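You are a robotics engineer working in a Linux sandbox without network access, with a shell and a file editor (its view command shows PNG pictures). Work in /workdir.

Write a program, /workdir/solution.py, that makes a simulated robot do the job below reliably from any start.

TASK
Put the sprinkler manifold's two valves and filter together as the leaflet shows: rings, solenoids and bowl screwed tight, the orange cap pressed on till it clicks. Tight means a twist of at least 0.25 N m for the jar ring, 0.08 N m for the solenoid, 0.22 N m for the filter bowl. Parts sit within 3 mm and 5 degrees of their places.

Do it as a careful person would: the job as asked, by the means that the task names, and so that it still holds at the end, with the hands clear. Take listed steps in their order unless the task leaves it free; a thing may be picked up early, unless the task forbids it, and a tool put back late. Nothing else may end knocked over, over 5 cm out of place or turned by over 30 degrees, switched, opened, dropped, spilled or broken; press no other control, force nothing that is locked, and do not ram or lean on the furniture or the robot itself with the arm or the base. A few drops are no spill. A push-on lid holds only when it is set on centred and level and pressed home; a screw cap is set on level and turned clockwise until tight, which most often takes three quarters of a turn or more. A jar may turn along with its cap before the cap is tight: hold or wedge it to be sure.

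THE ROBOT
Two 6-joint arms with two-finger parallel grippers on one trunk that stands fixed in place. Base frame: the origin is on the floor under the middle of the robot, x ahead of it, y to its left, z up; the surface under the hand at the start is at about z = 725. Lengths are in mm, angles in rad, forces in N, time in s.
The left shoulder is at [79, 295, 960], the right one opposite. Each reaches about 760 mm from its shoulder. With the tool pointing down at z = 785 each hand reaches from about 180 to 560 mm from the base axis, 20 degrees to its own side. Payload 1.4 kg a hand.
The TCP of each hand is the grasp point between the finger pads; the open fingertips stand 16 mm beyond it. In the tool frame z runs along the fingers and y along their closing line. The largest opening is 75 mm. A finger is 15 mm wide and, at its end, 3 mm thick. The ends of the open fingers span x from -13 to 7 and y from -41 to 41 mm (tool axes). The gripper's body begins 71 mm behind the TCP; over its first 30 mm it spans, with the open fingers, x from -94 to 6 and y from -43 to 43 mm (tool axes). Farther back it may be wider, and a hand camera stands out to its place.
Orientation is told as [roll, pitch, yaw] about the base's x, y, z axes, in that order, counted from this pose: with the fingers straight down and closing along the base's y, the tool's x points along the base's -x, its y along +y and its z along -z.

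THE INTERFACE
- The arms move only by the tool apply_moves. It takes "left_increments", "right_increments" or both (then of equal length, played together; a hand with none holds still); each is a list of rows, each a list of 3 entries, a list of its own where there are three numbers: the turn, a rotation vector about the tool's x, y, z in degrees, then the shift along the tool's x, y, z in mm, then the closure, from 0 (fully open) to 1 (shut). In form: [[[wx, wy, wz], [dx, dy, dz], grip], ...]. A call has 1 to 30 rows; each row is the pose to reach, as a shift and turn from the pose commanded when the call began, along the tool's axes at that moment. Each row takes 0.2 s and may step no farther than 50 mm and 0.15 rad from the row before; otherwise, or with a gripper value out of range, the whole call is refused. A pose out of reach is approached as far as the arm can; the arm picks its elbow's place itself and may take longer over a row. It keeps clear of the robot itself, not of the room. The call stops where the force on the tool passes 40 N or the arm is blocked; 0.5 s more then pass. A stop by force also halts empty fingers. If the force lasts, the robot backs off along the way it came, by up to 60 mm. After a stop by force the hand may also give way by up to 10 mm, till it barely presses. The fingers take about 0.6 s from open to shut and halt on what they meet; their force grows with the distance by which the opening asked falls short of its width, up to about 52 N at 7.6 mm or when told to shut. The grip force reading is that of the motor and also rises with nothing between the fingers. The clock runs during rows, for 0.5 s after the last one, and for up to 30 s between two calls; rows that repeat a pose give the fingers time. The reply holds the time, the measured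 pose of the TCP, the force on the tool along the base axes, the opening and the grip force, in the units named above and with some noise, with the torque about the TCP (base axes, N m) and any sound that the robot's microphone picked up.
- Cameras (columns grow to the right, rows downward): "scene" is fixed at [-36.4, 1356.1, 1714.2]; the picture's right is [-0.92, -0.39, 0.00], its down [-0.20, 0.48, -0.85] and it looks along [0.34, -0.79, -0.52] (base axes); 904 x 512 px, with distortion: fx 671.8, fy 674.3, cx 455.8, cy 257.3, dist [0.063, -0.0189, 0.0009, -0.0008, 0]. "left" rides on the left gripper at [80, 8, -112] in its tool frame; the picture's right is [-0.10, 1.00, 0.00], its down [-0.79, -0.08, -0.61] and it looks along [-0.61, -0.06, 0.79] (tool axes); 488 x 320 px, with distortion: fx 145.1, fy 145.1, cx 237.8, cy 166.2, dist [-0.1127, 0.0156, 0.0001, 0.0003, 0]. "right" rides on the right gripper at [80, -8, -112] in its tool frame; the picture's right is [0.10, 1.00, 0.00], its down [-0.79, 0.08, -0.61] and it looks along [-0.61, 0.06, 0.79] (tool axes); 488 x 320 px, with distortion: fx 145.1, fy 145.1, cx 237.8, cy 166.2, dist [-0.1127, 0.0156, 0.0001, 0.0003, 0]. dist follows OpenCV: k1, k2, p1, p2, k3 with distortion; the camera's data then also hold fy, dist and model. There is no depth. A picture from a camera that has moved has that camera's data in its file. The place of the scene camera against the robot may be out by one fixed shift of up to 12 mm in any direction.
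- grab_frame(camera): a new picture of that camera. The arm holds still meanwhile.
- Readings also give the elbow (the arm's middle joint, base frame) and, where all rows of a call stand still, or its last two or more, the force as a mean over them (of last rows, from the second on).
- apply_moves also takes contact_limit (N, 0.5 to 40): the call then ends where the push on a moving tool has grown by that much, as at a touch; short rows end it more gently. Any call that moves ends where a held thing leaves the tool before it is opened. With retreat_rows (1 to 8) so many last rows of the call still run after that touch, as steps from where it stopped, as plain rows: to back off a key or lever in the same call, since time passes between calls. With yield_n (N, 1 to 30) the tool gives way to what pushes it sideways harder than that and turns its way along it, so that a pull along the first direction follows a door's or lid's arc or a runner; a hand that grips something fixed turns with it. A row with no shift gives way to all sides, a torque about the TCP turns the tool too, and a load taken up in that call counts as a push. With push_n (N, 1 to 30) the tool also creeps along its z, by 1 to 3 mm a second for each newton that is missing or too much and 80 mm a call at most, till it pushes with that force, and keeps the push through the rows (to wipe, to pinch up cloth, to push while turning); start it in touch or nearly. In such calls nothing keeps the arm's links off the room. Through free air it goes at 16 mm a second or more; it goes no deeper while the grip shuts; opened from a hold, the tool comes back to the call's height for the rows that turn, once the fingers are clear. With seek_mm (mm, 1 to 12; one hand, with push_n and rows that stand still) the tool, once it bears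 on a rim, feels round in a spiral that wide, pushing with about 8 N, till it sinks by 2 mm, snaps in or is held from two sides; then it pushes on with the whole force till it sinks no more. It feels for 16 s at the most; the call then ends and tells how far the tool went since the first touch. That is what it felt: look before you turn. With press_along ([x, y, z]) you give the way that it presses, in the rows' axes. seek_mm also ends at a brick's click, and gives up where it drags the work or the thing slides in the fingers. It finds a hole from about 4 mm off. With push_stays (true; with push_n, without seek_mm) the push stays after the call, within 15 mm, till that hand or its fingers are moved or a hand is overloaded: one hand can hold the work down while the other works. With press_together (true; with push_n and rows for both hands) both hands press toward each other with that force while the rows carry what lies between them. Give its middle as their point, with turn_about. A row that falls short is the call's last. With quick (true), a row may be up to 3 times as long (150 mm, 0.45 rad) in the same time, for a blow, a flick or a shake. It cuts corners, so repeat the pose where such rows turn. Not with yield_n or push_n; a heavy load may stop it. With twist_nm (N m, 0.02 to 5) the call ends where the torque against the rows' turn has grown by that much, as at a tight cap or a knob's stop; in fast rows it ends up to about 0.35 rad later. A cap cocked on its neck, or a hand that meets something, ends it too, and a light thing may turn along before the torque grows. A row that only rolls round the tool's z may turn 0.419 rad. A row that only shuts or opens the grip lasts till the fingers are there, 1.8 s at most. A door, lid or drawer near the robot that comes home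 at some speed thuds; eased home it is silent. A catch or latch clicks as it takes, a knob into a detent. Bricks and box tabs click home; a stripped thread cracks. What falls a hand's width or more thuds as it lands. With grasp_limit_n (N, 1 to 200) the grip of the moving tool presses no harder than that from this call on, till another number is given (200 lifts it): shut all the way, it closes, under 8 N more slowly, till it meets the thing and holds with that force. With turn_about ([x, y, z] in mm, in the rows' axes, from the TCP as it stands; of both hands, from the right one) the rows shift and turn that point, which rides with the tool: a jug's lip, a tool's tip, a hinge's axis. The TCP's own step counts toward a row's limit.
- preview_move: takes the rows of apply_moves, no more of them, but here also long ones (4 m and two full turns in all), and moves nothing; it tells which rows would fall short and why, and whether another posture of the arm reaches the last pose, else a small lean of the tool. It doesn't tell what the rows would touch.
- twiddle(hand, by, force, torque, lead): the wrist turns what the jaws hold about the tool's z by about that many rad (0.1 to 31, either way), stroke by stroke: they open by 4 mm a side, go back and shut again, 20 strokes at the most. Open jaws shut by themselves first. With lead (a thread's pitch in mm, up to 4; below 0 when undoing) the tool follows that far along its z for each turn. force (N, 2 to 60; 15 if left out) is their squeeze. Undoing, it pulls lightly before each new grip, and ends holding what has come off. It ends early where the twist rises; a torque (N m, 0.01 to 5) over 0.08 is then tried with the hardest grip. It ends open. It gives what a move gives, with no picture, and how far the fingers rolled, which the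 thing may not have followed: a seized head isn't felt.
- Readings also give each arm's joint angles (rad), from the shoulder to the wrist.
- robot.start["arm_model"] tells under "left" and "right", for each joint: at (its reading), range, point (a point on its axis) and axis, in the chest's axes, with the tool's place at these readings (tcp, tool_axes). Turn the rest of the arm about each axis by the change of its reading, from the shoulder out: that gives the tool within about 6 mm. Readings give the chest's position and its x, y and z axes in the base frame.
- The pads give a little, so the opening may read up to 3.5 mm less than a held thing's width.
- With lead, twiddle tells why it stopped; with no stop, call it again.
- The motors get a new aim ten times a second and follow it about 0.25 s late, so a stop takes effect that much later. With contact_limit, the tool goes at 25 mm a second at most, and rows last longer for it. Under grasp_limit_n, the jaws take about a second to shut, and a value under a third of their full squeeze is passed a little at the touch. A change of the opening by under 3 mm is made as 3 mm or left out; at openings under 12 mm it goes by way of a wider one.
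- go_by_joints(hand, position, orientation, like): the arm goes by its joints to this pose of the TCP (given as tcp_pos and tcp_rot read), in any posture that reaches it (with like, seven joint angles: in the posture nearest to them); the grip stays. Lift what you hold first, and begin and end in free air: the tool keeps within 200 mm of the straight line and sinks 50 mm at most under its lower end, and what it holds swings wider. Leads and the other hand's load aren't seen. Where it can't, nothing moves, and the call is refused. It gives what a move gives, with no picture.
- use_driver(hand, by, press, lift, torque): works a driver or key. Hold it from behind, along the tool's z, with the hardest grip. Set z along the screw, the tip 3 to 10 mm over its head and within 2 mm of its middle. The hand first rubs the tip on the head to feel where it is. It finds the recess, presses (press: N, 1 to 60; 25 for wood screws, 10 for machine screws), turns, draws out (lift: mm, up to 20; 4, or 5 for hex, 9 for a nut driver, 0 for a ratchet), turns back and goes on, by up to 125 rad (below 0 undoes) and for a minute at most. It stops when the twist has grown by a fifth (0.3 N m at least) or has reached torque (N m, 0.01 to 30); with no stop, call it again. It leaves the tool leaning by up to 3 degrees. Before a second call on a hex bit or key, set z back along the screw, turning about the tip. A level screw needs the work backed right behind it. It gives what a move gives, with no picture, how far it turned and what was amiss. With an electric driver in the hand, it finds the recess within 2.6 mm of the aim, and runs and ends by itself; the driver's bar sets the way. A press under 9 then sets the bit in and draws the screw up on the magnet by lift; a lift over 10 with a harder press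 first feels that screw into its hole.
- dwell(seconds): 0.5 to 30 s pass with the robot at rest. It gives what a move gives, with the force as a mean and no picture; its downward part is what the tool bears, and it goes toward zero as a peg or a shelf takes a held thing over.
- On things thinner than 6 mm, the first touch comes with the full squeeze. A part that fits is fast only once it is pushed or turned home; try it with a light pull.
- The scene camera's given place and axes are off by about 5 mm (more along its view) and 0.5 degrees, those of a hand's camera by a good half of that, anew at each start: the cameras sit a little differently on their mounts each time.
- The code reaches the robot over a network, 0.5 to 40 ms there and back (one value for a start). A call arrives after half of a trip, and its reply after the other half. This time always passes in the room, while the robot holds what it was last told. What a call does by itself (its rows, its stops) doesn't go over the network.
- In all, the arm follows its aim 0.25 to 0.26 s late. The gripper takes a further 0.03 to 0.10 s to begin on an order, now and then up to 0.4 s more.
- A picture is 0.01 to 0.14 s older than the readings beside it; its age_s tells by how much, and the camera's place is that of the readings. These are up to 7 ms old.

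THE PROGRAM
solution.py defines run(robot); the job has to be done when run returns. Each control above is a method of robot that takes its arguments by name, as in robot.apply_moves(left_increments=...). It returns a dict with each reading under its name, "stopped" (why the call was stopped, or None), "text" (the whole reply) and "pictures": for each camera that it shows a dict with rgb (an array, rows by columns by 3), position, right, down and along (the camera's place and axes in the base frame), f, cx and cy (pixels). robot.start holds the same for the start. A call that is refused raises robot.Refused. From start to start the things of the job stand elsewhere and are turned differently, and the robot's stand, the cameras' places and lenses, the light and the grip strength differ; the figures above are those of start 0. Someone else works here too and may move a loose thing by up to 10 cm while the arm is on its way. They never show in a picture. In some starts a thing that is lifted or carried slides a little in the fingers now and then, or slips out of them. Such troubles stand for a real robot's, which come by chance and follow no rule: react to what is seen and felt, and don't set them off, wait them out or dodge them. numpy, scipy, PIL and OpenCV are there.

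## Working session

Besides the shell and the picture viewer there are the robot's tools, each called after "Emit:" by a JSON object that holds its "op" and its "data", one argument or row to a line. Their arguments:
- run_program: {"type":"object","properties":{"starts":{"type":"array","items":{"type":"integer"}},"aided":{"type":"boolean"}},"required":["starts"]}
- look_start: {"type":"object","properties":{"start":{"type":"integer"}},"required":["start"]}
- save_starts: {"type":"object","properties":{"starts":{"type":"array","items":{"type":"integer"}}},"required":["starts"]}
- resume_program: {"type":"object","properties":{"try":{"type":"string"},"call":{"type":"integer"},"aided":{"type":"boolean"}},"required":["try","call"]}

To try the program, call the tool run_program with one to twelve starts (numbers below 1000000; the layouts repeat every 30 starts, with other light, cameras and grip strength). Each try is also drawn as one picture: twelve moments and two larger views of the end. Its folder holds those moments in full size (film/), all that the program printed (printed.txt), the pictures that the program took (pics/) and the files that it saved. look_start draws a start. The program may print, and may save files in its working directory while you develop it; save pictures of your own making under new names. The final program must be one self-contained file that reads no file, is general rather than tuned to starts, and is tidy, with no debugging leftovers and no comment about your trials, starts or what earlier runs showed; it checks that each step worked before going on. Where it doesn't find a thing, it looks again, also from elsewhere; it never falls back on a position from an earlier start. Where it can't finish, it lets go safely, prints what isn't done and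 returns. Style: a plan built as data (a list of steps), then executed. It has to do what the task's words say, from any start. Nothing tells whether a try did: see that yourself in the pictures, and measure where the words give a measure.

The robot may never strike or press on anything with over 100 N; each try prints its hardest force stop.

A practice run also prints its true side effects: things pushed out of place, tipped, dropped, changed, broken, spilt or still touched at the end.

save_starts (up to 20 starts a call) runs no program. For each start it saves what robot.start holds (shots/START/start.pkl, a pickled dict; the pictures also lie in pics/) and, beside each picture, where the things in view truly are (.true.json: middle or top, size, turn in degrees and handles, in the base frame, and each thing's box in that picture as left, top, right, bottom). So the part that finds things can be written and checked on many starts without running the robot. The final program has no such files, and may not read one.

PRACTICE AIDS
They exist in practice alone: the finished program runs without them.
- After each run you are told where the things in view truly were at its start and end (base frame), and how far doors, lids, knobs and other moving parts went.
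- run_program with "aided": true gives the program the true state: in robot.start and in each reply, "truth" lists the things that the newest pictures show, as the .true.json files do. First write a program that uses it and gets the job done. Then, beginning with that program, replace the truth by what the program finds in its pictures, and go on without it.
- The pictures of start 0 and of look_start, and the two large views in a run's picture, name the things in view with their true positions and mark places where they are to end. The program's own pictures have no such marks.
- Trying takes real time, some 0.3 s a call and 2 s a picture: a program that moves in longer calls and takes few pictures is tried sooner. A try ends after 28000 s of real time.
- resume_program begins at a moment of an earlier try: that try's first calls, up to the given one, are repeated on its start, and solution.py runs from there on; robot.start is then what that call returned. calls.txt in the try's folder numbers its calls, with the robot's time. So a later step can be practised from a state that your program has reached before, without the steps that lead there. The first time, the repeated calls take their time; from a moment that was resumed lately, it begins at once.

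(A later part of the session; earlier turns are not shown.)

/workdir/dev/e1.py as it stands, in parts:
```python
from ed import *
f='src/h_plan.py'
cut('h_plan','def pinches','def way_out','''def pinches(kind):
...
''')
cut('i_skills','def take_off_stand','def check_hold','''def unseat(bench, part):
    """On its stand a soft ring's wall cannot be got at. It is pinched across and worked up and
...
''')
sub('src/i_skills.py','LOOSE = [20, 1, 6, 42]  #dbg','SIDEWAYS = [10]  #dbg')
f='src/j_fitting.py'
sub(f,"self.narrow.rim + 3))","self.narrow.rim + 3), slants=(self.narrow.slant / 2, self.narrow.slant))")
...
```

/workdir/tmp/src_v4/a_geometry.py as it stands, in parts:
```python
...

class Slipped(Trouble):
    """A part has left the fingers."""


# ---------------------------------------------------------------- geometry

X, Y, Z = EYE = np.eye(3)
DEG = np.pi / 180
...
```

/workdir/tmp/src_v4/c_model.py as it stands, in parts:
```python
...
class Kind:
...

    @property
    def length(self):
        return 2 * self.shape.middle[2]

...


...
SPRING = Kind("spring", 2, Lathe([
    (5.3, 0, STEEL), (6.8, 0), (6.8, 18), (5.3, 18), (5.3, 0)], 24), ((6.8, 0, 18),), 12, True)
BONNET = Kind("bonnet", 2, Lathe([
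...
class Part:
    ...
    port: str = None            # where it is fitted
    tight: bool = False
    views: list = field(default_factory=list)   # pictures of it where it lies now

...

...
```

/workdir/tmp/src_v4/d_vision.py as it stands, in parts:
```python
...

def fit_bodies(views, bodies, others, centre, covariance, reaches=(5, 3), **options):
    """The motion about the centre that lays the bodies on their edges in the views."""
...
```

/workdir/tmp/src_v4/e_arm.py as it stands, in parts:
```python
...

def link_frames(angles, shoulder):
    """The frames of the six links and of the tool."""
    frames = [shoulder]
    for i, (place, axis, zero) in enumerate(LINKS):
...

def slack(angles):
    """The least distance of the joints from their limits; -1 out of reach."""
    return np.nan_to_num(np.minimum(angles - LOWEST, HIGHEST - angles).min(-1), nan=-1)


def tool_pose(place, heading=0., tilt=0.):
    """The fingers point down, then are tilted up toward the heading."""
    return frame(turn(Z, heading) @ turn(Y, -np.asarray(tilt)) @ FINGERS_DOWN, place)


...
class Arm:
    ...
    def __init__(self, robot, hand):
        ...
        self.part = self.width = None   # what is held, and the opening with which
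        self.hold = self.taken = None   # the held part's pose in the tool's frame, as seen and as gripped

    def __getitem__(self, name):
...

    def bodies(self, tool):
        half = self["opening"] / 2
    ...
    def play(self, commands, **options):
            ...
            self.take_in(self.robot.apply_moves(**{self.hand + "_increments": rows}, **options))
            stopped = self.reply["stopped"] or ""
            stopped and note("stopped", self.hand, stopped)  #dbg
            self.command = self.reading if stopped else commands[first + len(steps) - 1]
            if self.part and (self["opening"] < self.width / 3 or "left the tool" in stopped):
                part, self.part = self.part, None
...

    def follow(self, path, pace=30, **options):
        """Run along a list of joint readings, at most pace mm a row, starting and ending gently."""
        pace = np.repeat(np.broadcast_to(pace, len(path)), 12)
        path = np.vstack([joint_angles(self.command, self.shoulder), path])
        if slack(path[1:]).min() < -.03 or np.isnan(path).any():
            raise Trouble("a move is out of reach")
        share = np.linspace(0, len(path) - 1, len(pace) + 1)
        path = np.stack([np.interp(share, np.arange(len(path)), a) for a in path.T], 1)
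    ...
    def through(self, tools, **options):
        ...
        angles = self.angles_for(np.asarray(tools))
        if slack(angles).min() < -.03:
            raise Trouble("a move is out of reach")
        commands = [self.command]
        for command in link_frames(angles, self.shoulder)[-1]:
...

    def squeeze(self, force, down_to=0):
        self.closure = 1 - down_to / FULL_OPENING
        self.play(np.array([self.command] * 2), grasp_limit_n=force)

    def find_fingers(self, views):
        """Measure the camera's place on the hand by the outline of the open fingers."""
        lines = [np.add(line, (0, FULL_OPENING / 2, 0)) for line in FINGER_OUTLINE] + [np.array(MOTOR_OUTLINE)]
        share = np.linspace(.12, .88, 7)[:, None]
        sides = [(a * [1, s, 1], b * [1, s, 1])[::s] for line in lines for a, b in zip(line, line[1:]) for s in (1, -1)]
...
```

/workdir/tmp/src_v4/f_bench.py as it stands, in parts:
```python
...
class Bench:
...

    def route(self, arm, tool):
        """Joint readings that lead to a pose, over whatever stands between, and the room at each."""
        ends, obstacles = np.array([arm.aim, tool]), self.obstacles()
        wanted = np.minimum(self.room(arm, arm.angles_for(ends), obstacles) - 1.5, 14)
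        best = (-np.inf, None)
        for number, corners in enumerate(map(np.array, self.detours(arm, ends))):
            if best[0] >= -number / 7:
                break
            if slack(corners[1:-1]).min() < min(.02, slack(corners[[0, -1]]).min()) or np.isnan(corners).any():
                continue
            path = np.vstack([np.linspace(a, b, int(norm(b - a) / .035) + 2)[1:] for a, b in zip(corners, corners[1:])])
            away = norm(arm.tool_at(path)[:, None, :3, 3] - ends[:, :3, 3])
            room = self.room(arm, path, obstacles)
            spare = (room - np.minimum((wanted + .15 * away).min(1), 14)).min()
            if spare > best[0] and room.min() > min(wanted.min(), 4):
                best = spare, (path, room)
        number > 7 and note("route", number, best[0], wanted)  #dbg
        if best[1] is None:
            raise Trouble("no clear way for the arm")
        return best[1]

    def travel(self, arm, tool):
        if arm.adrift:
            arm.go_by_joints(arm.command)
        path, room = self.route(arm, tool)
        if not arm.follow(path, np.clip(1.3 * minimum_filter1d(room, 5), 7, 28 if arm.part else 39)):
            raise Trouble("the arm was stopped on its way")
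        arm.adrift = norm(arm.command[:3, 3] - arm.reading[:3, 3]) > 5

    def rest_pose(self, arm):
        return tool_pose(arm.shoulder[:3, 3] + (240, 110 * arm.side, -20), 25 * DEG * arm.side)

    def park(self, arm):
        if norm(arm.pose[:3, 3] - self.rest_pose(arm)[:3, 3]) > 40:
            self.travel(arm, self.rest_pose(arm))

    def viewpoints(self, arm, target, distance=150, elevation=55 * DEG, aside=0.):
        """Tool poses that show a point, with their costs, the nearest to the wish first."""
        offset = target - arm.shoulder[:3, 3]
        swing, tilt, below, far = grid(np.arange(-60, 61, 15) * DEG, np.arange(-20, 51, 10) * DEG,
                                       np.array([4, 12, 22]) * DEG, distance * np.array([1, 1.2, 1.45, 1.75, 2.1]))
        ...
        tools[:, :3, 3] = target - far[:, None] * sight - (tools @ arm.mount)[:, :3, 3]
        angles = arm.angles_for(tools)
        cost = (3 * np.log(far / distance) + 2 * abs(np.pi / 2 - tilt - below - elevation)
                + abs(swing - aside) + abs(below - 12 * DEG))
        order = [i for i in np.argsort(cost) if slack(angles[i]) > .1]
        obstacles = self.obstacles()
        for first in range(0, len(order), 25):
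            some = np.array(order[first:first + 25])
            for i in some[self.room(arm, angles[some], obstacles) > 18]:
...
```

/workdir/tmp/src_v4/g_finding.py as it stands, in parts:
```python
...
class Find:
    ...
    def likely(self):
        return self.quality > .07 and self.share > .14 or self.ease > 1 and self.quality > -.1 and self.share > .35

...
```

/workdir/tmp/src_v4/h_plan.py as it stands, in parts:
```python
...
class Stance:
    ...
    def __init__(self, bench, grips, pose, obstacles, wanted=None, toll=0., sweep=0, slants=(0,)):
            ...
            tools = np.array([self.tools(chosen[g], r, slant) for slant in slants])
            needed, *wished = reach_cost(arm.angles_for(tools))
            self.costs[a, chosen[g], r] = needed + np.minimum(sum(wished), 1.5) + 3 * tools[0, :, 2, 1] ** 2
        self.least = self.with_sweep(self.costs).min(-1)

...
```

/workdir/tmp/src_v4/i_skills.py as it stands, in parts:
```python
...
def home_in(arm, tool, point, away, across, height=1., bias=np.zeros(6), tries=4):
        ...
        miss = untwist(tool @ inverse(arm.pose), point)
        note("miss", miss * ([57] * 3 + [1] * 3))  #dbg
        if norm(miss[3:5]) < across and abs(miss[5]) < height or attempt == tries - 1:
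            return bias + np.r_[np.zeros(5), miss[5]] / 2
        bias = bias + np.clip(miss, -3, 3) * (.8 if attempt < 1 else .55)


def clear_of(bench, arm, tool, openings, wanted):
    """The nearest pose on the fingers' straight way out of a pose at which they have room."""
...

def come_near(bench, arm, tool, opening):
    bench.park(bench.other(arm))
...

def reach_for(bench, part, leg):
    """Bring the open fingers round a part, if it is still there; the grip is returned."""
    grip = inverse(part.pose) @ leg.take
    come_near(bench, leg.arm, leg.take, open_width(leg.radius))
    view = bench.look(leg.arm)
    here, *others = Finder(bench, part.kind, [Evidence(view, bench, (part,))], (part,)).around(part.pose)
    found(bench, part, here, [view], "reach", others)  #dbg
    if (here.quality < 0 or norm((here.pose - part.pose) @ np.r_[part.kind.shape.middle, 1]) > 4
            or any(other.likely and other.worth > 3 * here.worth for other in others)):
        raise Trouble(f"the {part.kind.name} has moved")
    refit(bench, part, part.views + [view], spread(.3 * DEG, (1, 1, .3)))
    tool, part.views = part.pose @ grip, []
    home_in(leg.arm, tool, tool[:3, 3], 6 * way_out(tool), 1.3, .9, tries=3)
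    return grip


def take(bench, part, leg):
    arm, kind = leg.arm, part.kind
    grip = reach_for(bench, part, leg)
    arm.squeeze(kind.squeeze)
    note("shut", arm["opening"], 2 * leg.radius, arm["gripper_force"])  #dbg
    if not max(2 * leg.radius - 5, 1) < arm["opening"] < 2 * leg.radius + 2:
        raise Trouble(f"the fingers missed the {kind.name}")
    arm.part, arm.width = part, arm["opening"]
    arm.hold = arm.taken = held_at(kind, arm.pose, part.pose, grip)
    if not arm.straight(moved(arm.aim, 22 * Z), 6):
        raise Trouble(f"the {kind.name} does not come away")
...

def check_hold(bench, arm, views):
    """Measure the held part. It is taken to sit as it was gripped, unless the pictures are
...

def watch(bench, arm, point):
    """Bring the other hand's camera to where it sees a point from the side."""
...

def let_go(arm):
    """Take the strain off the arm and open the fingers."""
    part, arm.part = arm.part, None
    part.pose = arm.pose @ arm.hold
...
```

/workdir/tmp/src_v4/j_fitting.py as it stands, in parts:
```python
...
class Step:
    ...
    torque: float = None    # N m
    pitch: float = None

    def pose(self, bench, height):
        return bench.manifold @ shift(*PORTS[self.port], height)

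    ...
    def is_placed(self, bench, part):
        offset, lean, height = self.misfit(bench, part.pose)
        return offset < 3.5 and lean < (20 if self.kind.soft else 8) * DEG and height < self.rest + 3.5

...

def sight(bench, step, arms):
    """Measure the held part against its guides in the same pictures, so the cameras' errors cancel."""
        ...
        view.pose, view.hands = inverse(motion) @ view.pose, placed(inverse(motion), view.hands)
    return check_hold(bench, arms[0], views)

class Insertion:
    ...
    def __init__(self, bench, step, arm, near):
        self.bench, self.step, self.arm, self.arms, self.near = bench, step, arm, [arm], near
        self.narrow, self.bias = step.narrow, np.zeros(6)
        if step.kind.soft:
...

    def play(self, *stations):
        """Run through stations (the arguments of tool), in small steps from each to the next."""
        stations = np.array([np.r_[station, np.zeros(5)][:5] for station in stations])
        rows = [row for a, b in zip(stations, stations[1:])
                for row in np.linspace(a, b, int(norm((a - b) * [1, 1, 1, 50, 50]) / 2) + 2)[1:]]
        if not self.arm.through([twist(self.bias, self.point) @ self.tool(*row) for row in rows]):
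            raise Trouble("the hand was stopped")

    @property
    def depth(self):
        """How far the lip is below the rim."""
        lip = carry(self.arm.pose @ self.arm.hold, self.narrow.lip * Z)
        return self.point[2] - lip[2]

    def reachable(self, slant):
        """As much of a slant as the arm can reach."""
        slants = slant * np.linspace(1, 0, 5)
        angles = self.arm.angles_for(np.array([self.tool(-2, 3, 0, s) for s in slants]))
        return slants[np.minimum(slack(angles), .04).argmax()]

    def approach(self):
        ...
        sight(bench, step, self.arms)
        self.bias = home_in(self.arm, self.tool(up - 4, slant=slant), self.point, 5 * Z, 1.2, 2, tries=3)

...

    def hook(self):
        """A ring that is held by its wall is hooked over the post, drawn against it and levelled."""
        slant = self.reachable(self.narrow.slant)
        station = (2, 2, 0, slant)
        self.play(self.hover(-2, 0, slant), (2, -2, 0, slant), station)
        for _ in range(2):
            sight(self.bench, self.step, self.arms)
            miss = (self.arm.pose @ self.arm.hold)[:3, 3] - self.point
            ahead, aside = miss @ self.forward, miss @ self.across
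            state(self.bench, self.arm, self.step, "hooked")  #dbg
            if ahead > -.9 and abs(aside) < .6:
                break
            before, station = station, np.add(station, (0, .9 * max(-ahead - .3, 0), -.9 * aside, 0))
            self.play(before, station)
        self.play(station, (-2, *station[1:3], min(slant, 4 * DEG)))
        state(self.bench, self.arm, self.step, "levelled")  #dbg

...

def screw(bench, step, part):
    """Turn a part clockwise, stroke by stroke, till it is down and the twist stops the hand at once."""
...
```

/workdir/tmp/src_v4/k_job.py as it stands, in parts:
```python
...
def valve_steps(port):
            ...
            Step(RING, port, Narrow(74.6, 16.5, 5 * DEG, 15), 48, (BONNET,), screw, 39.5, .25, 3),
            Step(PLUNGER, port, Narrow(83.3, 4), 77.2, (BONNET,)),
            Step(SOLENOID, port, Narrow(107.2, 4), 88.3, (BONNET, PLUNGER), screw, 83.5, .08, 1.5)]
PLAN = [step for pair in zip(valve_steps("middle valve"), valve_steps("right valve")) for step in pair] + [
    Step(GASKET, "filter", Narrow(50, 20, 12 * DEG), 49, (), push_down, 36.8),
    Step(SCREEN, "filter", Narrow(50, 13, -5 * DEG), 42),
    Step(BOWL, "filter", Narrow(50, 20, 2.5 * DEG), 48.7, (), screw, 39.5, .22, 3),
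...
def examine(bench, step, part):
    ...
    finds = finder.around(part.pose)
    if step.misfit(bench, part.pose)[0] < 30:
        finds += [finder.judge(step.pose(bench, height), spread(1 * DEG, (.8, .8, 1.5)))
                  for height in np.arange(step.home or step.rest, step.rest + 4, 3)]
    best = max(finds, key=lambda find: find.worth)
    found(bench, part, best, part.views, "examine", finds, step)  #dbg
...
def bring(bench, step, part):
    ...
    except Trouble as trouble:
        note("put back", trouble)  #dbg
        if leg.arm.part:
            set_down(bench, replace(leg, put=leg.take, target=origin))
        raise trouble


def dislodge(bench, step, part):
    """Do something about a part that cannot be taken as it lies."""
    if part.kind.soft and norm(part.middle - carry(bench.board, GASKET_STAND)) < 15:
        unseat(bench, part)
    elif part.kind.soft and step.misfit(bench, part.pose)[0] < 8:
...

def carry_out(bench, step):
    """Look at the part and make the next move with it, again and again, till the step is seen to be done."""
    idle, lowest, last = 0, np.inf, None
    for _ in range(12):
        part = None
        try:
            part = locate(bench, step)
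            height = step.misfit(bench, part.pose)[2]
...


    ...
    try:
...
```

```bash
cd /workdir/dev; cat > e23.py <<'E'
from ed import *
# ---- geometry
sub('src/a_geometry.py','''class Slipped(Trouble):
    """A part has left the fingers."""
''','''class Slipped(Trouble):
    """A part has left the fingers."""


class Blocked(Trouble):
    """A part does not go into its place."""
''')
# ---- arm
sub('src/e_arm.py','''

def link_frames(angles, shoulder):''','''
# Balls (x, y, z, radius) at the hand's corners, and the front top edge (x, z) of the trunk's crossbar from a shoulder.
HAND_CORNERS = np.array([(x, y, z, 29) for x, y, z in product((-86, -2), (-40, 40), (-76, -95))]
                        + [(x, y, z, 0) for x, y, z in product((76, 100), (-18, 18), (-110, -134))]
                        + [(0, 39, 15, 11), (0, -39, 15, 11), (-44, 0, -166, 31)])
CROSSBAR = (102, -96)


def link_frames(angles, shoulder):''')
cut('e_arm','def slack(angles):','def tool_pose(','''def slack(angles):
    """The least distance of the joints from their limits and, at 200 mm to the rad, of the hand
    from the trunk; -1 out of reach."""
    beyond = carry(link_frames(angles, frame())[-1], HAND_CORNERS[:, :3])[..., ::2] - CROSSBAR
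    room = norm(np.maximum(beyond, 0)) + np.minimum(beyond.max(-1), 0) - HAND_CORNERS[:, 3]
    return np.nan_to_num(np.concatenate([angles - LOWEST, HIGHEST - angles, room / 200], -1).min(-1), nan=-1)


''')
sub('src/e_arm.py','''        self.hold = self.taken = None   # the held part's pose in the tool's frame, as seen and as gripped
''','''        self.hold = None                # the held part's pose in the tool's frame
        self.holds = []                 # the same as it was gripped and as it was last seen to have slid
        self.mishaps = []               # joint readings at which the present step has gone wrong
''')
sub('src/e_arm.py','''    def bodies(self, tool):''','''    def dislike(self, angles):
        """A cost for coming back to where things have gone wrong."""
        return sum(2 * np.exp(-(norm(np.nan_to_num(angles) - mishap) / .4) ** 2) for mishap in self.mishaps)

    def bodies(self, tool):''')
sub('src/e_arm.py','''            stopped = self.reply["stopped"] or ""
''','''            stopped = self.reply["stopped"] or ""
            if "out of reach" in self.reply["text"] and not stopped:
                stopped, self.adrift = "out of reach", True
''')
sub('src/e_arm.py','''    def follow(self, path, pace=30, **options):''','''    def check_reach(self, path):
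        if np.isnan(path).any() or slack(path).min() < min(slack(self.readings), 0) - .03:
            raise Trouble("a move is out of reach")

    def follow(self, path, pace=30, **options):''')
sub('src/e_arm.py','''        path = np.vstack([joint_angles(self.command, self.shoulder), path])
        if slack(path[1:]).min() < -.03 or np.isnan(path).any():
            raise Trouble("a move is out of reach")
''','''        self.check_reach(np.asarray(path))
        path = np.vstack([joint_angles(self.command, self.shoulder), path])
''')
sub('src/e_arm.py','''        if slack(angles).min() < -.03:
            raise Trouble("a move is out of reach")
''','''        self.check_reach(angles)
''')
sub('src/e_arm.py','''    def squeeze(self, force, down_to=0):
        self.closure = 1 - down_to / FULL_OPENING
        self.play(np.array([self.command] * 2), grasp_limit_n=force)
''','''    def squeeze(self, force, down_to=0):
        self.closure = 1 - down_to / FULL_OPENING
        self.play(np.array([self.command] * 2), grasp_limit_n=force)

    def lag(self, point):
        """How far a point that rides with the hand is behind where it was sent."""
        return carry(self.aim @ inverse(self.pose), point) - point
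''')
# ---- bench
cut('f_bench','    def route(self, arm, tool):','    def viewpoints(','''    def route(self, arm, tool):
        """Joint readings that lead to a pose, over whatever stands between, and the room at each; or None."""
        ends, obstacles = np.array([arm.aim, tool]), self.obstacles()
        wanted = np.minimum(self.room(arm, arm.angles_for(ends), obstacles) - 1.5, 14)
        best = (-np.inf, None)
        for number, corners in enumerate(map(np.array, self.detours(arm, ends))):
            if best[0] >= -number / 7 or wanted[1] < -2:
                break
            if slack(corners[1:-1]).min() < min(.02, slack(corners[[0, -1]]).min()) or np.isnan(corners).any():
                continue
            path = np.vstack([np.linspace(a, b, int(norm(b - a) / .035) + 2)[1:] for a, b in zip(corners, corners[1:])])
            away = norm(arm.tool_at(path)[:, None, :3, 3] - ends[:, :3, 3])
            room = self.room(arm, path, obstacles)
            spare = (room - np.minimum((wanted + .15 * away).min(1), 14)).min()
            needed = np.minimum((wanted + .3 * np.maximum(away - 20, 0)).min(1), 4)
            if spare > best[0] and (room > needed).all() and slack(path).min() > min(slack(corners).min(), 0) - .01:
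                best = spare, (path, room)
        number > 7 and note("route", number, best[0], wanted)  #dbg
        return best[1]

    def travel(self, arm, tool, make_way=True):
        if arm.adrift:
            with suppress(self.robot.Refused):
                arm.go_by_joints(arm.command)
        way, other = self.route(arm, tool), self.other(arm)
        if way is None and make_way and not other.part:
            self.park(other, False)
            way = self.route(arm, tool)
        if way is None:
            arm.mishaps.append(arm.angles_for(tool))
            raise Trouble("no clear way for the arm")
        path, room = way
        if not arm.follow(path, np.clip(1.3 * minimum_filter1d(room, 5), 7, 28 if arm.part else 39)):
            raise Trouble("the arm was stopped on its way")
        arm.adrift = norm(arm.command[:3, 3] - arm.reading[:3, 3]) > 5

    def rest_pose(self, arm):
        return tool_pose(arm.shoulder[:3, 3] + (240, 110 * arm.side, -20), 25 * DEG * arm.side)

    def park(self, arm, make_way=True):
        if norm(arm.pose[:3, 3] - self.rest_pose(arm)[:3, 3]) > 40:
            self.travel(arm, self.rest_pose(arm), make_way)

''')
sub('src/f_bench.py','''+ abs(swing - aside) + abs(below - 12 * DEG))
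        order = [i for i in np.argsort(cost) if slack(angles[i]) > .1]
''','''+ abs(swing - aside) + abs(below - 12 * DEG) + arm.dislike(angles))
        order = np.argsort(cost)
        order = order[slack(angles[order]) > .1]
''')
sub('src/f_bench.py','''            some = np.array(order[first:first + 25])''','''            some = order[first:first + 25]''')
# ---- finding
sub('src/g_finding.py','''        return self.quality > .07 and self.share > .14 or self.ease > 1 and self.quality > -.1 and self.share > .35''',
'''        return self.quality > .07 and self.share > .14''')
sub('src/d_vision.py','''def fit_bodies(views,''','''def outline_met(views, body, others):
    """How much of a body's outline lies on edges, less a share of all that should be seen of it."""
    found = [edges for edges in (find_edges(view, [body], others, 2) for view in views) if edges]
    return sum(((e.quality * np.exp(-e.offsets ** 2)).max(1) - .3) @ e.weights for e in found)


def fit_bodies(views,''')
sub('src/c_model.py','''    tight: bool = False
''','''    seated: bool = False        # it was felt to go into its place
    tight: bool = False
''')
sub('src/c_model.py','((6.8, 0, 18),), 12, True)','((6.8, 0, 18),), 30, True)')
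# ---- plan
sub('src/h_plan.py','''            needed, *wished = reach_cost(arm.angles_for(tools))
            self.costs[a, chosen[g], r] = needed + np.minimum(sum(wished), 1.5) + 3 * tools[0, :, 2, 1] ** 2
''','''            angles = arm.angles_for(tools)
            needed, *wished = reach_cost(angles)
            self.costs[a, chosen[g], r] = (needed + np.minimum(sum(wished), 1.5) + 3 * tools[0, :, 2, 1] ** 2
                                           + arm.dislike(angles[0]))
''')
# ---- skills
sub('src/i_skills.py','''        note("miss", miss * ([57] * 3 + [1] * 3))  #dbg
''','''        note("miss", miss * ([57] * 3 + [1] * 3))  #dbg
        if norm(miss[3:]) > 11:
            raise Trouble("the hand is held back")
''')
sub('src/i_skills.py','''        bias = bias + np.clip(miss, -3, 3) * (.8 if attempt < 1 else .55)''','''        bias = np.clip(bias + np.clip(miss, -3, 3) * (.8 if attempt < 1 else .55), -8, 8)''')
cut('i_skills','def clear_of(','def come_near(','''def clear_of(bench, arm, tool, openings, wanted, way=None):
    """The nearest pose on the fingers' straight way out of a pose at which they have room."""
    backs = moved(tool, np.arange(25, 106, 10)[:, None] * (way_out(tool) if way is None else way))
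    angles, obstacles = arm.angles_for(backs), bench.obstacles()
    room = np.min([bench.room(arm, angles, obstacles, opening) for opening in openings], 0)
    return backs[np.where(slack(angles) > .02, np.minimum(room, wanted), -np.inf).argmax()]


''')
cut('i_skills','def reach_for(','def take(','''def reach_for(bench, part, leg):
    """Bring the open fingers round a part, if it is still there; the grip is returned."""
    grip = inverse(part.pose) @ leg.take
    come_near(bench, leg.arm, leg.take, open_width(leg.radius))
    view = bench.look(leg.arm)
    here, *others = Finder(bench, part.kind, [Evidence(view, bench, (part,))], (part,)).around(part.pose)
    found(bench, part, here, [view], "reach", others)  #dbg
    best = max([here] + [o for o in others if o.likely and o.worth > 3 * here.worth], key=lambda find: find.worth)
    offset, cosine = Part(part.kind, best.pose).middle - part.middle, best.pose[:3, 2] @ part.axis
    if best.quality < -.1 * part.seated or norm(offset) > 12 or (abs(cosine) if part.kind.reversible else cosine) < .9:
        raise Trouble(f"the {part.kind.name} has moved")
    line = unit(part.middle - view.eye)
    offset -= line * (offset @ line)
    if norm(offset) > 2.5:
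        # Where the pictures disagree, the one from this hand tells best where the fingers must go.
        part.pose = moved(part.pose, offset)
        refit(bench, part, [view], spread(.3 * DEG, (1, 1, 1 + norm(offset) / 2), along(line)[:3, :3]))
    else:
        refit(bench, part, part.views + [view], spread(.3 * DEG, (1, 1, .3)))
    tool, part.views = part.pose @ grip, []
    home_in(leg.arm, tool, tool[:3, 3], 6 * way_out(tool), 1.3, .9, tries=3)
    return grip


''')
sub('src/i_skills.py','''    arm.part, arm.width = part, arm["opening"]
    arm.hold = arm.taken = held_at(kind, arm.pose, part.pose, grip)
''','''    arm.part, arm.width, arm.hold = part, arm["opening"], held_at(kind, arm.pose, part.pose, grip)
    arm.holds, part.seated = [arm.hold], False
''')
cut('i_skills','def check_hold(','def watch(','''def check_hold(bench, arm, views, doubtful=False):
    """Measure the held part. It is taken to sit as it was gripped, unless the pictures are clearly
    better met if it has slid between the pads or, where in doubt, swung about the closing line."""
    part, tool, others = arm.part, arm.pose, bench.all_but(arm.part)
    slips = [(0, 0, 0, 4 * np.cos(a), 0, 4 * np.sin(a)) for a in np.arange(6) * 60 * DEG]
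    slips += [(0, swing * DEG, 0, 0, 0, 0) for swing in (-12, 0, 12) if doubtful]
    guesses = [(hold, .5, .5, 0) for hold in arm.holds]
    guesses += [(hold, 3 if doubtful else 1.5, 2, 3 if doubtful else 6) for hold in twist(np.array(slips), 8 * Z) @ arm.holds[0]]
    fits = []
    for hold, swing, slide, margin in guesses:
        doubt = spread(np.array([.5, swing, .5]) * DEG, (slide, .6, slide), tool[:3, :3])
        motion = fit_bodies(views, [(part.kind.shape, tool @ hold)], others, carry(tool, 8 * Z), doubt, (4 + bool(margin), 3))[0]
        pose = motion @ tool @ hold
        fits.append((outline_met(views, (part.kind.shape, pose), others) - margin, margin, pose))
    _, slid, part.pose = max(fits, key=lambda fit: fit[0])
    arm.hold = inverse(tool) @ part.pose
    arm.holds[1:] = [arm.hold] if slid else arm.holds[1:]
    note("hold", np.array([f[0] for f in fits]).round(), "SLID" if slid else "", untwist(arm.hold @ inverse(arm.holds[0]), 8 * Z)[[1, 3, 4, 5]] * [57, 1, 1, 1])  #dbg
    mark(bench, part, views)  #dbg


''')
# ---- fitting
sub('src/j_fitting.py','def sight(bench, step, arms):','def sight(bench, step, arms, doubtful=False):')
sub('src/j_fitting.py','    return check_hold(bench, arms[0], views)','    check_hold(bench, arms[0], views, doubtful or step.kind.soft)')
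sub('src/j_fitting.py','''        return offset < 3.5 and lean < (20 if self.kind.soft else 8) * DEG and height < self.rest + 3.5''',
'''        return offset < 3.5 and lean < self.lean and height < self.rest + 3.5''')
sub('src/j_fitting.py','''    pitch: float = None

''','''    pitch: float = None
    lean: float = 8 * DEG   # at most, as it rests

''')
cut('j_fitting','    def play(self, *stations):','    @property\n    def depth','''    def play(self, *stations):
        """Run on through stations (the arguments of tool), in small steps from each to the next."""
        stations = np.array([np.r_[station, np.zeros(5)][:5] for station in (self.station, *stations)])
        rows = [row for a, b in zip(stations, stations[1:])
                for row in np.linspace(a, b, int(norm((a - b) * [1, 1, 1, 50, 50]) / 2) + 2)[1:]]
        self.station = stations[-1]
        if not self.arm.through([twist(self.bias, self.point) @ self.tool(*row) for row in rows]):
            raise Trouble("the hand was stopped")

    def steer(self):
        """Make up for what the part has lagged sideways."""
        miss = carry((self.tool(*self.station) - self.arm.pose) @ self.arm.hold, self.narrow.lip * Z)[:2]
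        if norm(miss) > 1:
            self.bias = self.bias + np.r_[0, 0, 0, np.clip(.6 * miss, -1.5, 1.5), 0]

    def home_in(self, station, across, height, tries=4):
        self.station = station
        self.bias = home_in(self.arm, self.tool(*station), self.point, 5 * Z, across, height, self.bias, tries)

''')
cut('j_fitting','        self.bias = home_in(self.arm, self.tool(up - 4','    def hook(self):','''        self.home_in((up - 4, 0, 0, slant), 1.2, 2, 3)

    def lower(self, goal, slant=0.):
        """Go down to a height, never far ahead of the part; where it catches, look and rock it."""
        for size in (1, 2, 0):
            before = -np.inf
            while before + 2 < self.depth < -goal - 1.5:
                before = self.depth
                self.play((max(goal - 2, -before - 9), 0, 0, slant))
                self.steer()
                state(self.bench, self.arm, self.step, "sink")  #dbg
            if self.depth > -goal - 1.5 or not size:
                return self.depth > -goal - 2
            sight(self.bench, self.step, self.arms, size > 1)
            low, rock = max(goal - 2.5, -self.depth - 6), 2.5 * DEG * size
            self.play(*[(low, (1 + size) * np.cos(a), (1 + size) * np.sin(a), self.reachable(-rock * np.cos(a)), -rock * np.sin(a))
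                        for a in np.arange(7) * 72 * DEG], (low, 0, 0, slant))
            state(self.bench, self.arm, self.step, "rocked")  #dbg

    def hover(self, ahead, aside, slant, doubtful=False):
        """Come to just above the rim, and aim."""
        up = 4 + self.narrow.radius * abs(slant)
        if self.depth < -up - 35 and not self.lower(up + 5, slant):
            raise Blocked(f"something is in the way of the {self.step.kind.name}")
        self.home_in((up + 1, ahead, aside, slant), 9, 9, 1)
        sight(self.bench, self.step, self.arms, doubtful)
        self.home_in((up, ahead, aside, slant), .5, 1.2)
        state(self.bench, self.arm, self.step, "entry")  #dbg

    def enter(self):
        """Get the lip past the rim; where it catches, circle a little."""
        _, ahead, aside, slant = self.station
        self.play(*[(-1.2, ahead, aside, slant), (-1.7, 2, aside, slant), (-3.2, 1)] * bool(slant), (-4.5,))
        self.steer()
        state(self.bench, self.arm, self.step, "enter")  #dbg
        if self.depth < 2.2:
            self.play(*[(-3.5, 3 * np.cos(a) - 1.5 * bool(slant), 3 * np.sin(a)) for a in np.arange(8) * 72 * DEG], (-4.5,))
            state(self.bench, self.arm, self.step, "circled")  #dbg
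        return self.depth > min(2, -self.seat - 1)

    def insert(self):
        for number, (slanted, aside) in enumerate([(1, 0), (1, 0), (0, 0), (1, 1), (1, -1)]):
            slant = self.reachable(self.narrow.slant * slanted)
            short = np.clip(self.narrow.radius / 4, 1.2, 3) if slant else .4
            self.hover(-short, aside, slant, number > 0)
            if self.enter() and self.lower(self.seat):
                return self.play((self.seat - 1,))
            self.arm.straight(moved(self.arm.aim, (max(self.depth, 0) + 10) * Z), 5)
        raise Blocked(f"the {self.step.kind.name} does not go in")

''')
cut('j_fitting','        station = (2, 2, 0, slant)\n','        state(self.bench, self.arm, self.step, "levelled")','''        self.hover(-2, 0, slant)
        self.play((2, -2, 0, slant), (2, 2, 0, slant))
        for _ in range(2):
            sight(self.bench, self.step, self.arms)
            miss = (self.arm.pose @ self.arm.hold)[:3, 3] - self.point
            ahead, aside = miss @ self.forward, miss @ self.across
            state(self.bench, self.arm, self.step, "hooked")  #dbg
            if ahead > -.9 and abs(aside) < .6:
                break
            self.play(self.station + (0, .9 * max(-ahead - .3, 0), -.9 * aside, 0, 0))
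        self.play((-2, *self.station[1:3], min(slant, 4 * DEG)))
''')
sub('src/j_fitting.py','''        self.narrow, self.bias = step.narrow, np.zeros(6)''','''        self.narrow, self.bias, self.station = step.narrow, np.zeros(6), None''')
cut('j_fitting','def screw(bench, step, part):',None,'''def gauge(bench, step, arm, part):
    """Look at a part on its thread: how high it is, and how far the last stroke has dragged the work."""
    height, expected = step.misfit(bench, part.pose)[2], inverse(arm.pose) @ part.pose
    bench.loosen(1)
    view, part.pose = bench.look(arm), step.pose(bench, height)
    dragged = (part.pose - arm.pose @ expected)[:3, 3] * (1 - Z)
    refit(bench, part, [view], spread(1 * DEG, (.8, .8, 1.5)))
    found(bench, part, None, [view], "screw")  #dbg
    offset, _, height = step.misfit(bench, part.pose)
    if offset > 3.5:
        raise Trouble(f"the {part.kind.name} is off its thread")
    part.pose = step.pose(bench, height)
    return height, dragged


def stroke(arm, part, leg, tools, torque):
    """Grip, turn and let go; tell how far the hand turned and whether the twist stopped it."""
    arm.squeeze(part.kind.squeeze)
    if abs(arm["opening"] - 2 * leg.radius + 1.5) > 4:
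        raise Trouble(f"the fingers missed the {part.kind.name}")
    start = arm.pose
    free = arm.through(tools, twist_nm=torque)
    stalled, turned = "torque" in (arm.reply["stopped"] or ""), -rotvec((arm.pose @ inverse(start))[:3, :3])[2]
    note("turn", turned / DEG, arm["opening"], arm["gripper_force"], sounds(arm))  #dbg
    if free:
        arm.through([arm.pose])
    arm.set_opening(open_width(leg.radius))
    return turned, stalled


def screw(bench, step, part):
    """Turn a part clockwise, stroke by stroke, till it is down and the twist stops the hand at once.
    The strokes begin so as to make up for the arm's lag, and end so as not to drag the board along."""
    leg, span = best_stroke(bench, part, step.pose(bench, step.home))
    arm, grip = leg.arm, inverse(leg.target) @ leg.take
    part.pose = step.pose(bench, step.misfit(bench, part.pose)[2])
    note("stroke", arm.hand, span / DEG, angle_between(leg.take[:3, 2], -Z) / DEG)  #dbg
    come_near(bench, arm, part.pose @ grip, open_width(leg.radius))
    bench.look(arm)
    arm.straight(part.pose @ grip, 7)
    torque, stalls, idle, lag, lead = 1.1 * step.torque, 0, 0., np.zeros(3), np.zeros(3)
    for number in range(int(2 * np.pi * ((step.rest - step.home) / step.pitch + 3) / span)):
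        height, dragged = gauge(bench, step, arm, part)
        if height < step.home + 1.5:
            # Fingers that slip on a part that is down have turned it harder than was asked.
            part.tight = stalls >= 2 or idle > 2 * np.pi * (2.5 / step.pitch + .5)
            idle += span
        elif stalls >= 2:
            torque, stalls = 1.5 * torque, 0
        if part.tight or torque > 3 * step.torque:
            break
        tool, centre = part.pose @ grip, part.pose[:3, 3]
        if number:
            lag, lead = (lag + arm.lag(centre) * (1 - Z)) / 2, np.clip(lead - .7 * dragged, -5, 5)
        note("drag", dragged[:2], "lag", lag[:2], "lead", lead[:2], "h", height)  #dbg
        tools = arc(moved(tool, -1.5 * Z), centre, 0, span, .14 if height > step.home + 1.6 else .08)
        turned, stalled = stroke(arm, part, leg, moved(tools, np.linspace(lag, lead, len(tools) + 1)[1:]), torque)
        stalls = stalls + 1 if stalled and turned < 15 * DEG else 0
        part.pose = step.pose(bench, max(height - step.pitch * turned / (2 * np.pi), step.home - 1))
        arm.through(moved(np.array([*arc(part.pose @ grip, centre, turned, 0), part.pose @ grip]), lag))
    withdraw(bench, arm)
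''')
# ---- job
sub('src/k_job.py','Narrow(83.3, 4), 77.2','Narrow(81.5, 4), 77.2')
sub('src/k_job.py','(), push_down, 36.8),','(), push_down, 36.8, lean=20 * DEG),')
sub('src/k_job.py','Narrow(50, 13, -5 * DEG), 42),','Narrow(50, 13, -5 * DEG), 42, lean=3.5 * DEG),')
cut('k_job','    if step.misfit(bench, part.pose)[0] < 30:','    best = max(finds','''    for height in np.arange(step.home or step.rest, step.rest + 4, 3) if step.misfit(bench, part.pose)[0] < 30 else ():
        find = finder.judge(step.pose(bench, height), spread(2.5 * DEG, (.8, .8, 1.5)))
        if find.quality > -.2:
            # In its place a part shows little of its colours, so its outline has to speak for it.
            find.quality = max(find.quality, find.share - (.25 if part.seated else .38))
        finds.append(find)
''')
sub('src/k_job.py','''    let_go(arm)
    bench.loosen(.4)''','''    let_go(arm)
    part.seated = True
    bench.loosen(.4)''')
cut('k_job','        note("put back", trouble)','def dislodge(','''        note("put back", trouble)  #dbg
        leg.arm.mishaps.append(leg.arm.readings)
        if leg.arm.part:
            leg.arm.straight(clear_of(bench, leg.arm, leg.arm.pose, [leg.arm["opening"]], 6, Z), 5)
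            bench.park(bench.other(leg.arm))
            set_down(bench, replace(leg, put=leg.take, target=origin))
        raise trouble


''')
cut('k_job','def carry_out(',None,'''def carry_out(bench, step):
    """Look at the part and make the next move with it, again and again, till the step is seen to be done."""
    idle, lowest, last = 0, np.inf, None
    for _ in range(12):
        part = None
        try:
            part = locate(bench, step)
            height = step.misfit(bench, part.pose)[2]
            note("STEP", part.kind.name, step.port, np.array(step.misfit(bench, part.pose)) * [1, 57.3, 1], idle)  #dbg
            if step.is_done(bench, part):
                part.pose, part.port, part.views = step.pose(bench, step.home or step.rest), step.port, []
                return
            idle, lowest = (idle + 1, lowest) if height > lowest - 1 else (0, height)
            if step.fasten and step.is_placed(bench, part) and (idle < 2 or height < step.rest - 2.5):
                part.views = []
                step.fasten(bench, step, part)
            else:
                idle, lowest = 0, np.inf
                bring(bench, step, part)
        except Missing:
            raise
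        except (Trouble, bench.robot.Refused) as trouble:
            print(f"{step.kind.name}, {step.port}: {trouble}")
            troubled(bench, step, trouble)  #dbg
            last = trouble
            recover(bench, trouble, part)
            if isinstance(trouble, Blocked):
                raise
    raise Trouble(last or f"the {step.kind.name} does not stay in its place")


def recover(bench, trouble, part):
    """After a mishap, anything may have been moved."""
    bench.loosen(1.5)
    if isinstance(trouble, Slipped):
        part.pose = frame(EYE, bench.on_top(part.middle[None])[0])
    for each in bench.parts:
        each.views = []
    for arm in bench.arms:
        arm.mishaps.append(arm.readings)
    free_hands(bench)


def reopen(bench, step):
    """Where a part does not go in, the step before it at that port is checked again."""
    earlier = [other for other in PLAN[:PLAN.index(step)] if other.port == step.port][-1:]
    for part in bench.parts:
        if earlier and part.port == step.port and part.kind is earlier[0].kind:
            part.port = None
    return earlier


def run(robot):
    bench, steps, setbacks = Bench(robot), list(PLAN), 0
    try:
        search_bench(bench)
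        while steps:
            try:
                carry_out(bench, steps[0])
                if steps.pop(0) is furthest(bench):
                    for arm in bench.arms:
                        arm.mishaps.clear()
            except Blocked:
                setbacks += 1
                if setbacks > 6:
                    raise
                steps[:0] = reopen(bench, steps[0])
    except (Trouble, robot.Refused) as trouble:
        print(f"Given up: {trouble}. Not done:", "; ".join(f"{step.kind.name} ({step.port})" for step in steps))
    free_hands(bench)
    for arm in bench.arms:
        with suppress(Trouble):
            bench.park(arm)
    if not steps:
        print("The valves and the filter are put together.")
''')
sub('src/k_job.py','''                if steps.pop(0) is furthest(bench):
                    for arm in bench.arms:
                        arm.mishaps.clear()
''','''                steps.pop(0)
''')
sub('src/k_job.py','''                part.pose, part.port, part.views = step.pose(bench, step.home or step.rest), step.port, []
                return
''','''                part.pose, part.port, part.views = step.pose(bench, step.home or step.rest), step.port, []
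                for arm in bench.arms:
                    arm.mishaps = arm.mishaps if not number else []
                return
''')
sub('src/k_job.py','''    for _ in range(12):
        part = None''','''    for number in range(12):
        part = None''')
E
python e23.py; grep -n "taken" ../src/*.py | head; (time python dry.py 7) > ../tmp/dry7.txt 2>&1; tail -5 ../tmp/dry7.txt; grep -c . ../tmp/dry/trace.txt; grep "TROUBLE\|CRASH" -A3 ../tmp/dry/trace.txt | head -30
```

```text
../src/b_shapes.py:29:        """How far points are from the body, taken as a stack of drums; negative inside."""
../src/g_finding.py:268:            taken = [p.middle for p in (*bench.parts, *refuted) if p.kind is kind]
../src/g_finding.py:269:            if find.likely and bench.missing(kind) and all(norm(part.middle - p) > 1.5 * kind.radius for p in taken):
../src/i_skills.py:122:    """Measure the held part. It is taken to sit as it was gripped, unless the pictures are clearly
../src/k_job.py:101:    """Do something about a part that cannot be taken as it lies."""
Given up: no way to take the orange cap. Not done: orange cap (filter)

real	7m4.435s
user	6m48.602s
sys	0m1.472s
825
738 TROUBLE orange cap Trouble('no way to take the orange cap') shove<dislodge<bring
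740 look right share 0.77 fits 1 step [-0.06 -0.05 -0.01  0.09  0.03  0.02] man [ 0.01  0.06 -0.21]
742 look right share 0.81 fits 1 step [ 0.   -0.03  0.03  0.26 -0.3   0.19] man [ 0.12 -0.05  0.09]
742 examine orange cap (-120,-337,-0.1) t90 q0.82 sh0.82 e1 TRUE t0 err(-0.0,0.1,-0.1)
--
742 TROUBLE orange cap Trouble('no way to take the orange cap') shove<dislodge<bring
744 look right share 0.75 fits 1 step [-0.03  0.   -0.03  0.1  -0.03  0.15] man [ 0.08  0.18 -0.14]
746 look right share 0.78 fits 1 step [-0.05 -0.05 -0.   -0.01 -0.02 -0.07] man [ 0.02  0.02 -0.19]
746 examine orange cap (-120,-337,-0.2) t90 q0.82 sh0.84 e1 TRUE t0 err(-0.0,0.1,-0.2)
--
746 TROUBLE orange cap Trouble('no way to take the orange cap') shove<dislodge<bring
748 look right share 0.76 fits 1 step [ 0.   -0.01 -0.01  0.14 -0.21  0.08] man [ 0.1  -0.24 -0.62]
750 look right share 0.85 fits 1 step [-0.02 -0.03  0.03  0.14 -0.02  0.09] man [ 0.1  -0.24 -0.62]
750 examine orange cap (-120,-337,-0.1) t90 q0.85 sh0.83 e1 TRUE t0 err(-0.0,-0.0,-0.1)
--
750 TROUBLE orange cap Trouble('no way to take the orange cap') shove<dislodge<bring
752 look right share 0.74 fits 1 step [-0.01  0.04 -0.02  0.13  0.    0.08] man [-0.01 -0.01 -0.13]
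754 look right share 0.76 fits 1 step [ 0.01 -0.01 -0.01 -0.19 -0.03 -0.03] man [-0.01 -0.15 -0.56]
754 examine orange cap (-120,-337,0.2) t90 q0.83 sh0.83 e1 TRUE t0 err(-0.2,-0.1,0.2)
--
754 TROUBLE orange cap Trouble('no way to take the orange cap') shove<dislodge<bring
756 look right share 0.7 fits 1 step [-0.    0.09 -0.01  0.01 -0.06  0.07] man [ 0.18  0.43 -0.52]
758 look right share 0.74 fits 1 step [-0.01  0.    0.01 -0.16  0.02  0.11] man [ 0.    0.02 -0.05]
758 examine orange cap (-120,-337,0.2) t90 q0.82 sh0.81 e1 TRUE t0 err(-0.3,-0.0,0.2)
--
758 TROUBLE orange cap Trouble('no way to take the orange cap') shove<dislodge<bring
760 look right share 0.76 fits 1 step [-0.02 -0.02 -0.02 -0.34  0.02  0.02] man [-0.03  0.12 -0.01]
762 look right share 0.75 fits 1 step [ 0.01 -0.04  0.05  0.18 -0.12 -0.08] man [0.1  0.26 0.12]
762 examine orange cap (-120,-337,-0.0) t90 q0.80 sh0.82 e1 TRUE t0 err(-0.2,-0.0,-0.0)
--
```

```bash
cd /workdir/tmp/dry; grep -v "look\|miss\|refit\|guide" trace.txt | sed -n '/BEGIN 6/,/BEGIN 7/p' | cut -c1-170 | head -50; tail -1 trace.txt; cat /workdir/solution.py
```

```text
201 BEGIN 6 jar ring middle valve t 0
206 examine jar ring (88,196,9.0) t0 q0.90 sh0.79 e1 TRUE t0 err(-0.0,0.0,-0.0)
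206 STEP jar ring middle valve [201.91   0.     0.24] 0
206 plan jar ring [('left', 45, 8.4, [-0.0, 0.0, 1.0, 560.0, 47.9, 785.0])]
209 reach jar ring (88,196,8.9) t0 q0.90 sh0.78 e1 rival1.0 d0.3 TRUE t0 err(0.3,-0.1,-0.1)
211 shut 58.8 58.8 0.2
216 hold [54. 48. 47. 48. 47. 47. 47.]  [ 0.13 -0.01  0.02 -0.01]
216 held err [-0.2  -0.04  0.18] tilt 5 0
220 hold [41. 35. 35. 36. 35. 35. 34.]  [ 0.02  0.15  0.15 -0.07]
220 held err [-0.53  0.53 -0.39] tilt 5 0
221 entry [-1.67  0.29 65.13 -4.92  0.87] lag [ 0.  0. -0.]
222 enter [-0.08 -0.05 55.15  0.    0.01] lag [0. 0. 0.]
223 sink [ 0.   -0.   46.17 -0.    0.  ] lag [0. 0. 0.]
230 examine jar ring (40,0,56.1) t0 q0.62 sh0.82 e1.1 TRUE t0 err(-0.1,0.4,0.1)
230 STEP jar ring middle valve [ 0.25  0.41 47.37] 0
230 stroke left 110.0 60.0
235 screw jar ring (40,-0,55.9) t0 TRUE t0 err(0.2,-0.0,-0.1)
235 drag [ 0.01 -0.23] lag [0. 0.] lead [0. 0.] h 47.14
237 turn 109.97 58.8 0.2 []
241 screw jar ring (40,-0,53.4) t0 TRUE t0 err(0.1,-0.1,0.4)
241 drag [0.03 0.02] lag [0. 0.] lead [-0.02 -0.01] h 44.64
243 turn 109.97 58.8 0.2 []
247 screw jar ring (40,-0,50.9) t0 TRUE t0 err(0.2,-0.0,-0.1)
247 drag [ 0.1  -0.04] lag [0. 0.] lead [-0.09  0.01] h 42.18
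249 turn 110.02 58.8 0.2 []
253 screw jar ring (40,0,48.4) t0 TRUE t0 err(0.1,0.0,0.4)
253 drag [ 0.02 -0.05] lag [0. 0.] lead [-0.11  0.05] h 39.64
255 turn 110.05 58.8 0.2 []
259 screw jar ring (40,-0,48.2) t0 TRUE t0 err(-0.0,-0.1,0.2)
259 drag [ 0.02 -0.03] lag [0. 0.] lead [-0.12  0.07] h 39.42
261 stopped left the torque grew
261 turn -0.0 58.8 0.2 []
264 screw jar ring (40,-0,48.2) t0 TRUE t0 err(-0.0,-0.1,0.2)
264 drag [-0.   -0.01] lag [0. 0.] lead [-0.12  0.08] h 39.46
266 stopped left the torque grew
266 turn -0.0 58.8 0.2 []
269 screw jar ring (40,-0,48.2) t0 TRUE t0 err(-0.1,-0.1,0.2)
275 examine jar ring (40,0,48.2) t0 q0.83 sh0.83 e1.1 TRUE t0 err(0.0,0.0,0.2)
275 STEP jar ring middle valve [ 0.02  0.12 39.45] 0
275 BEGIN 7 jar ring right valve t 0
783 wall 424 robot 49 cpu 410
import sys; sys.path.insert(0,'/workdir/dev')
import job
def run(robot): job.whole(robot)
```

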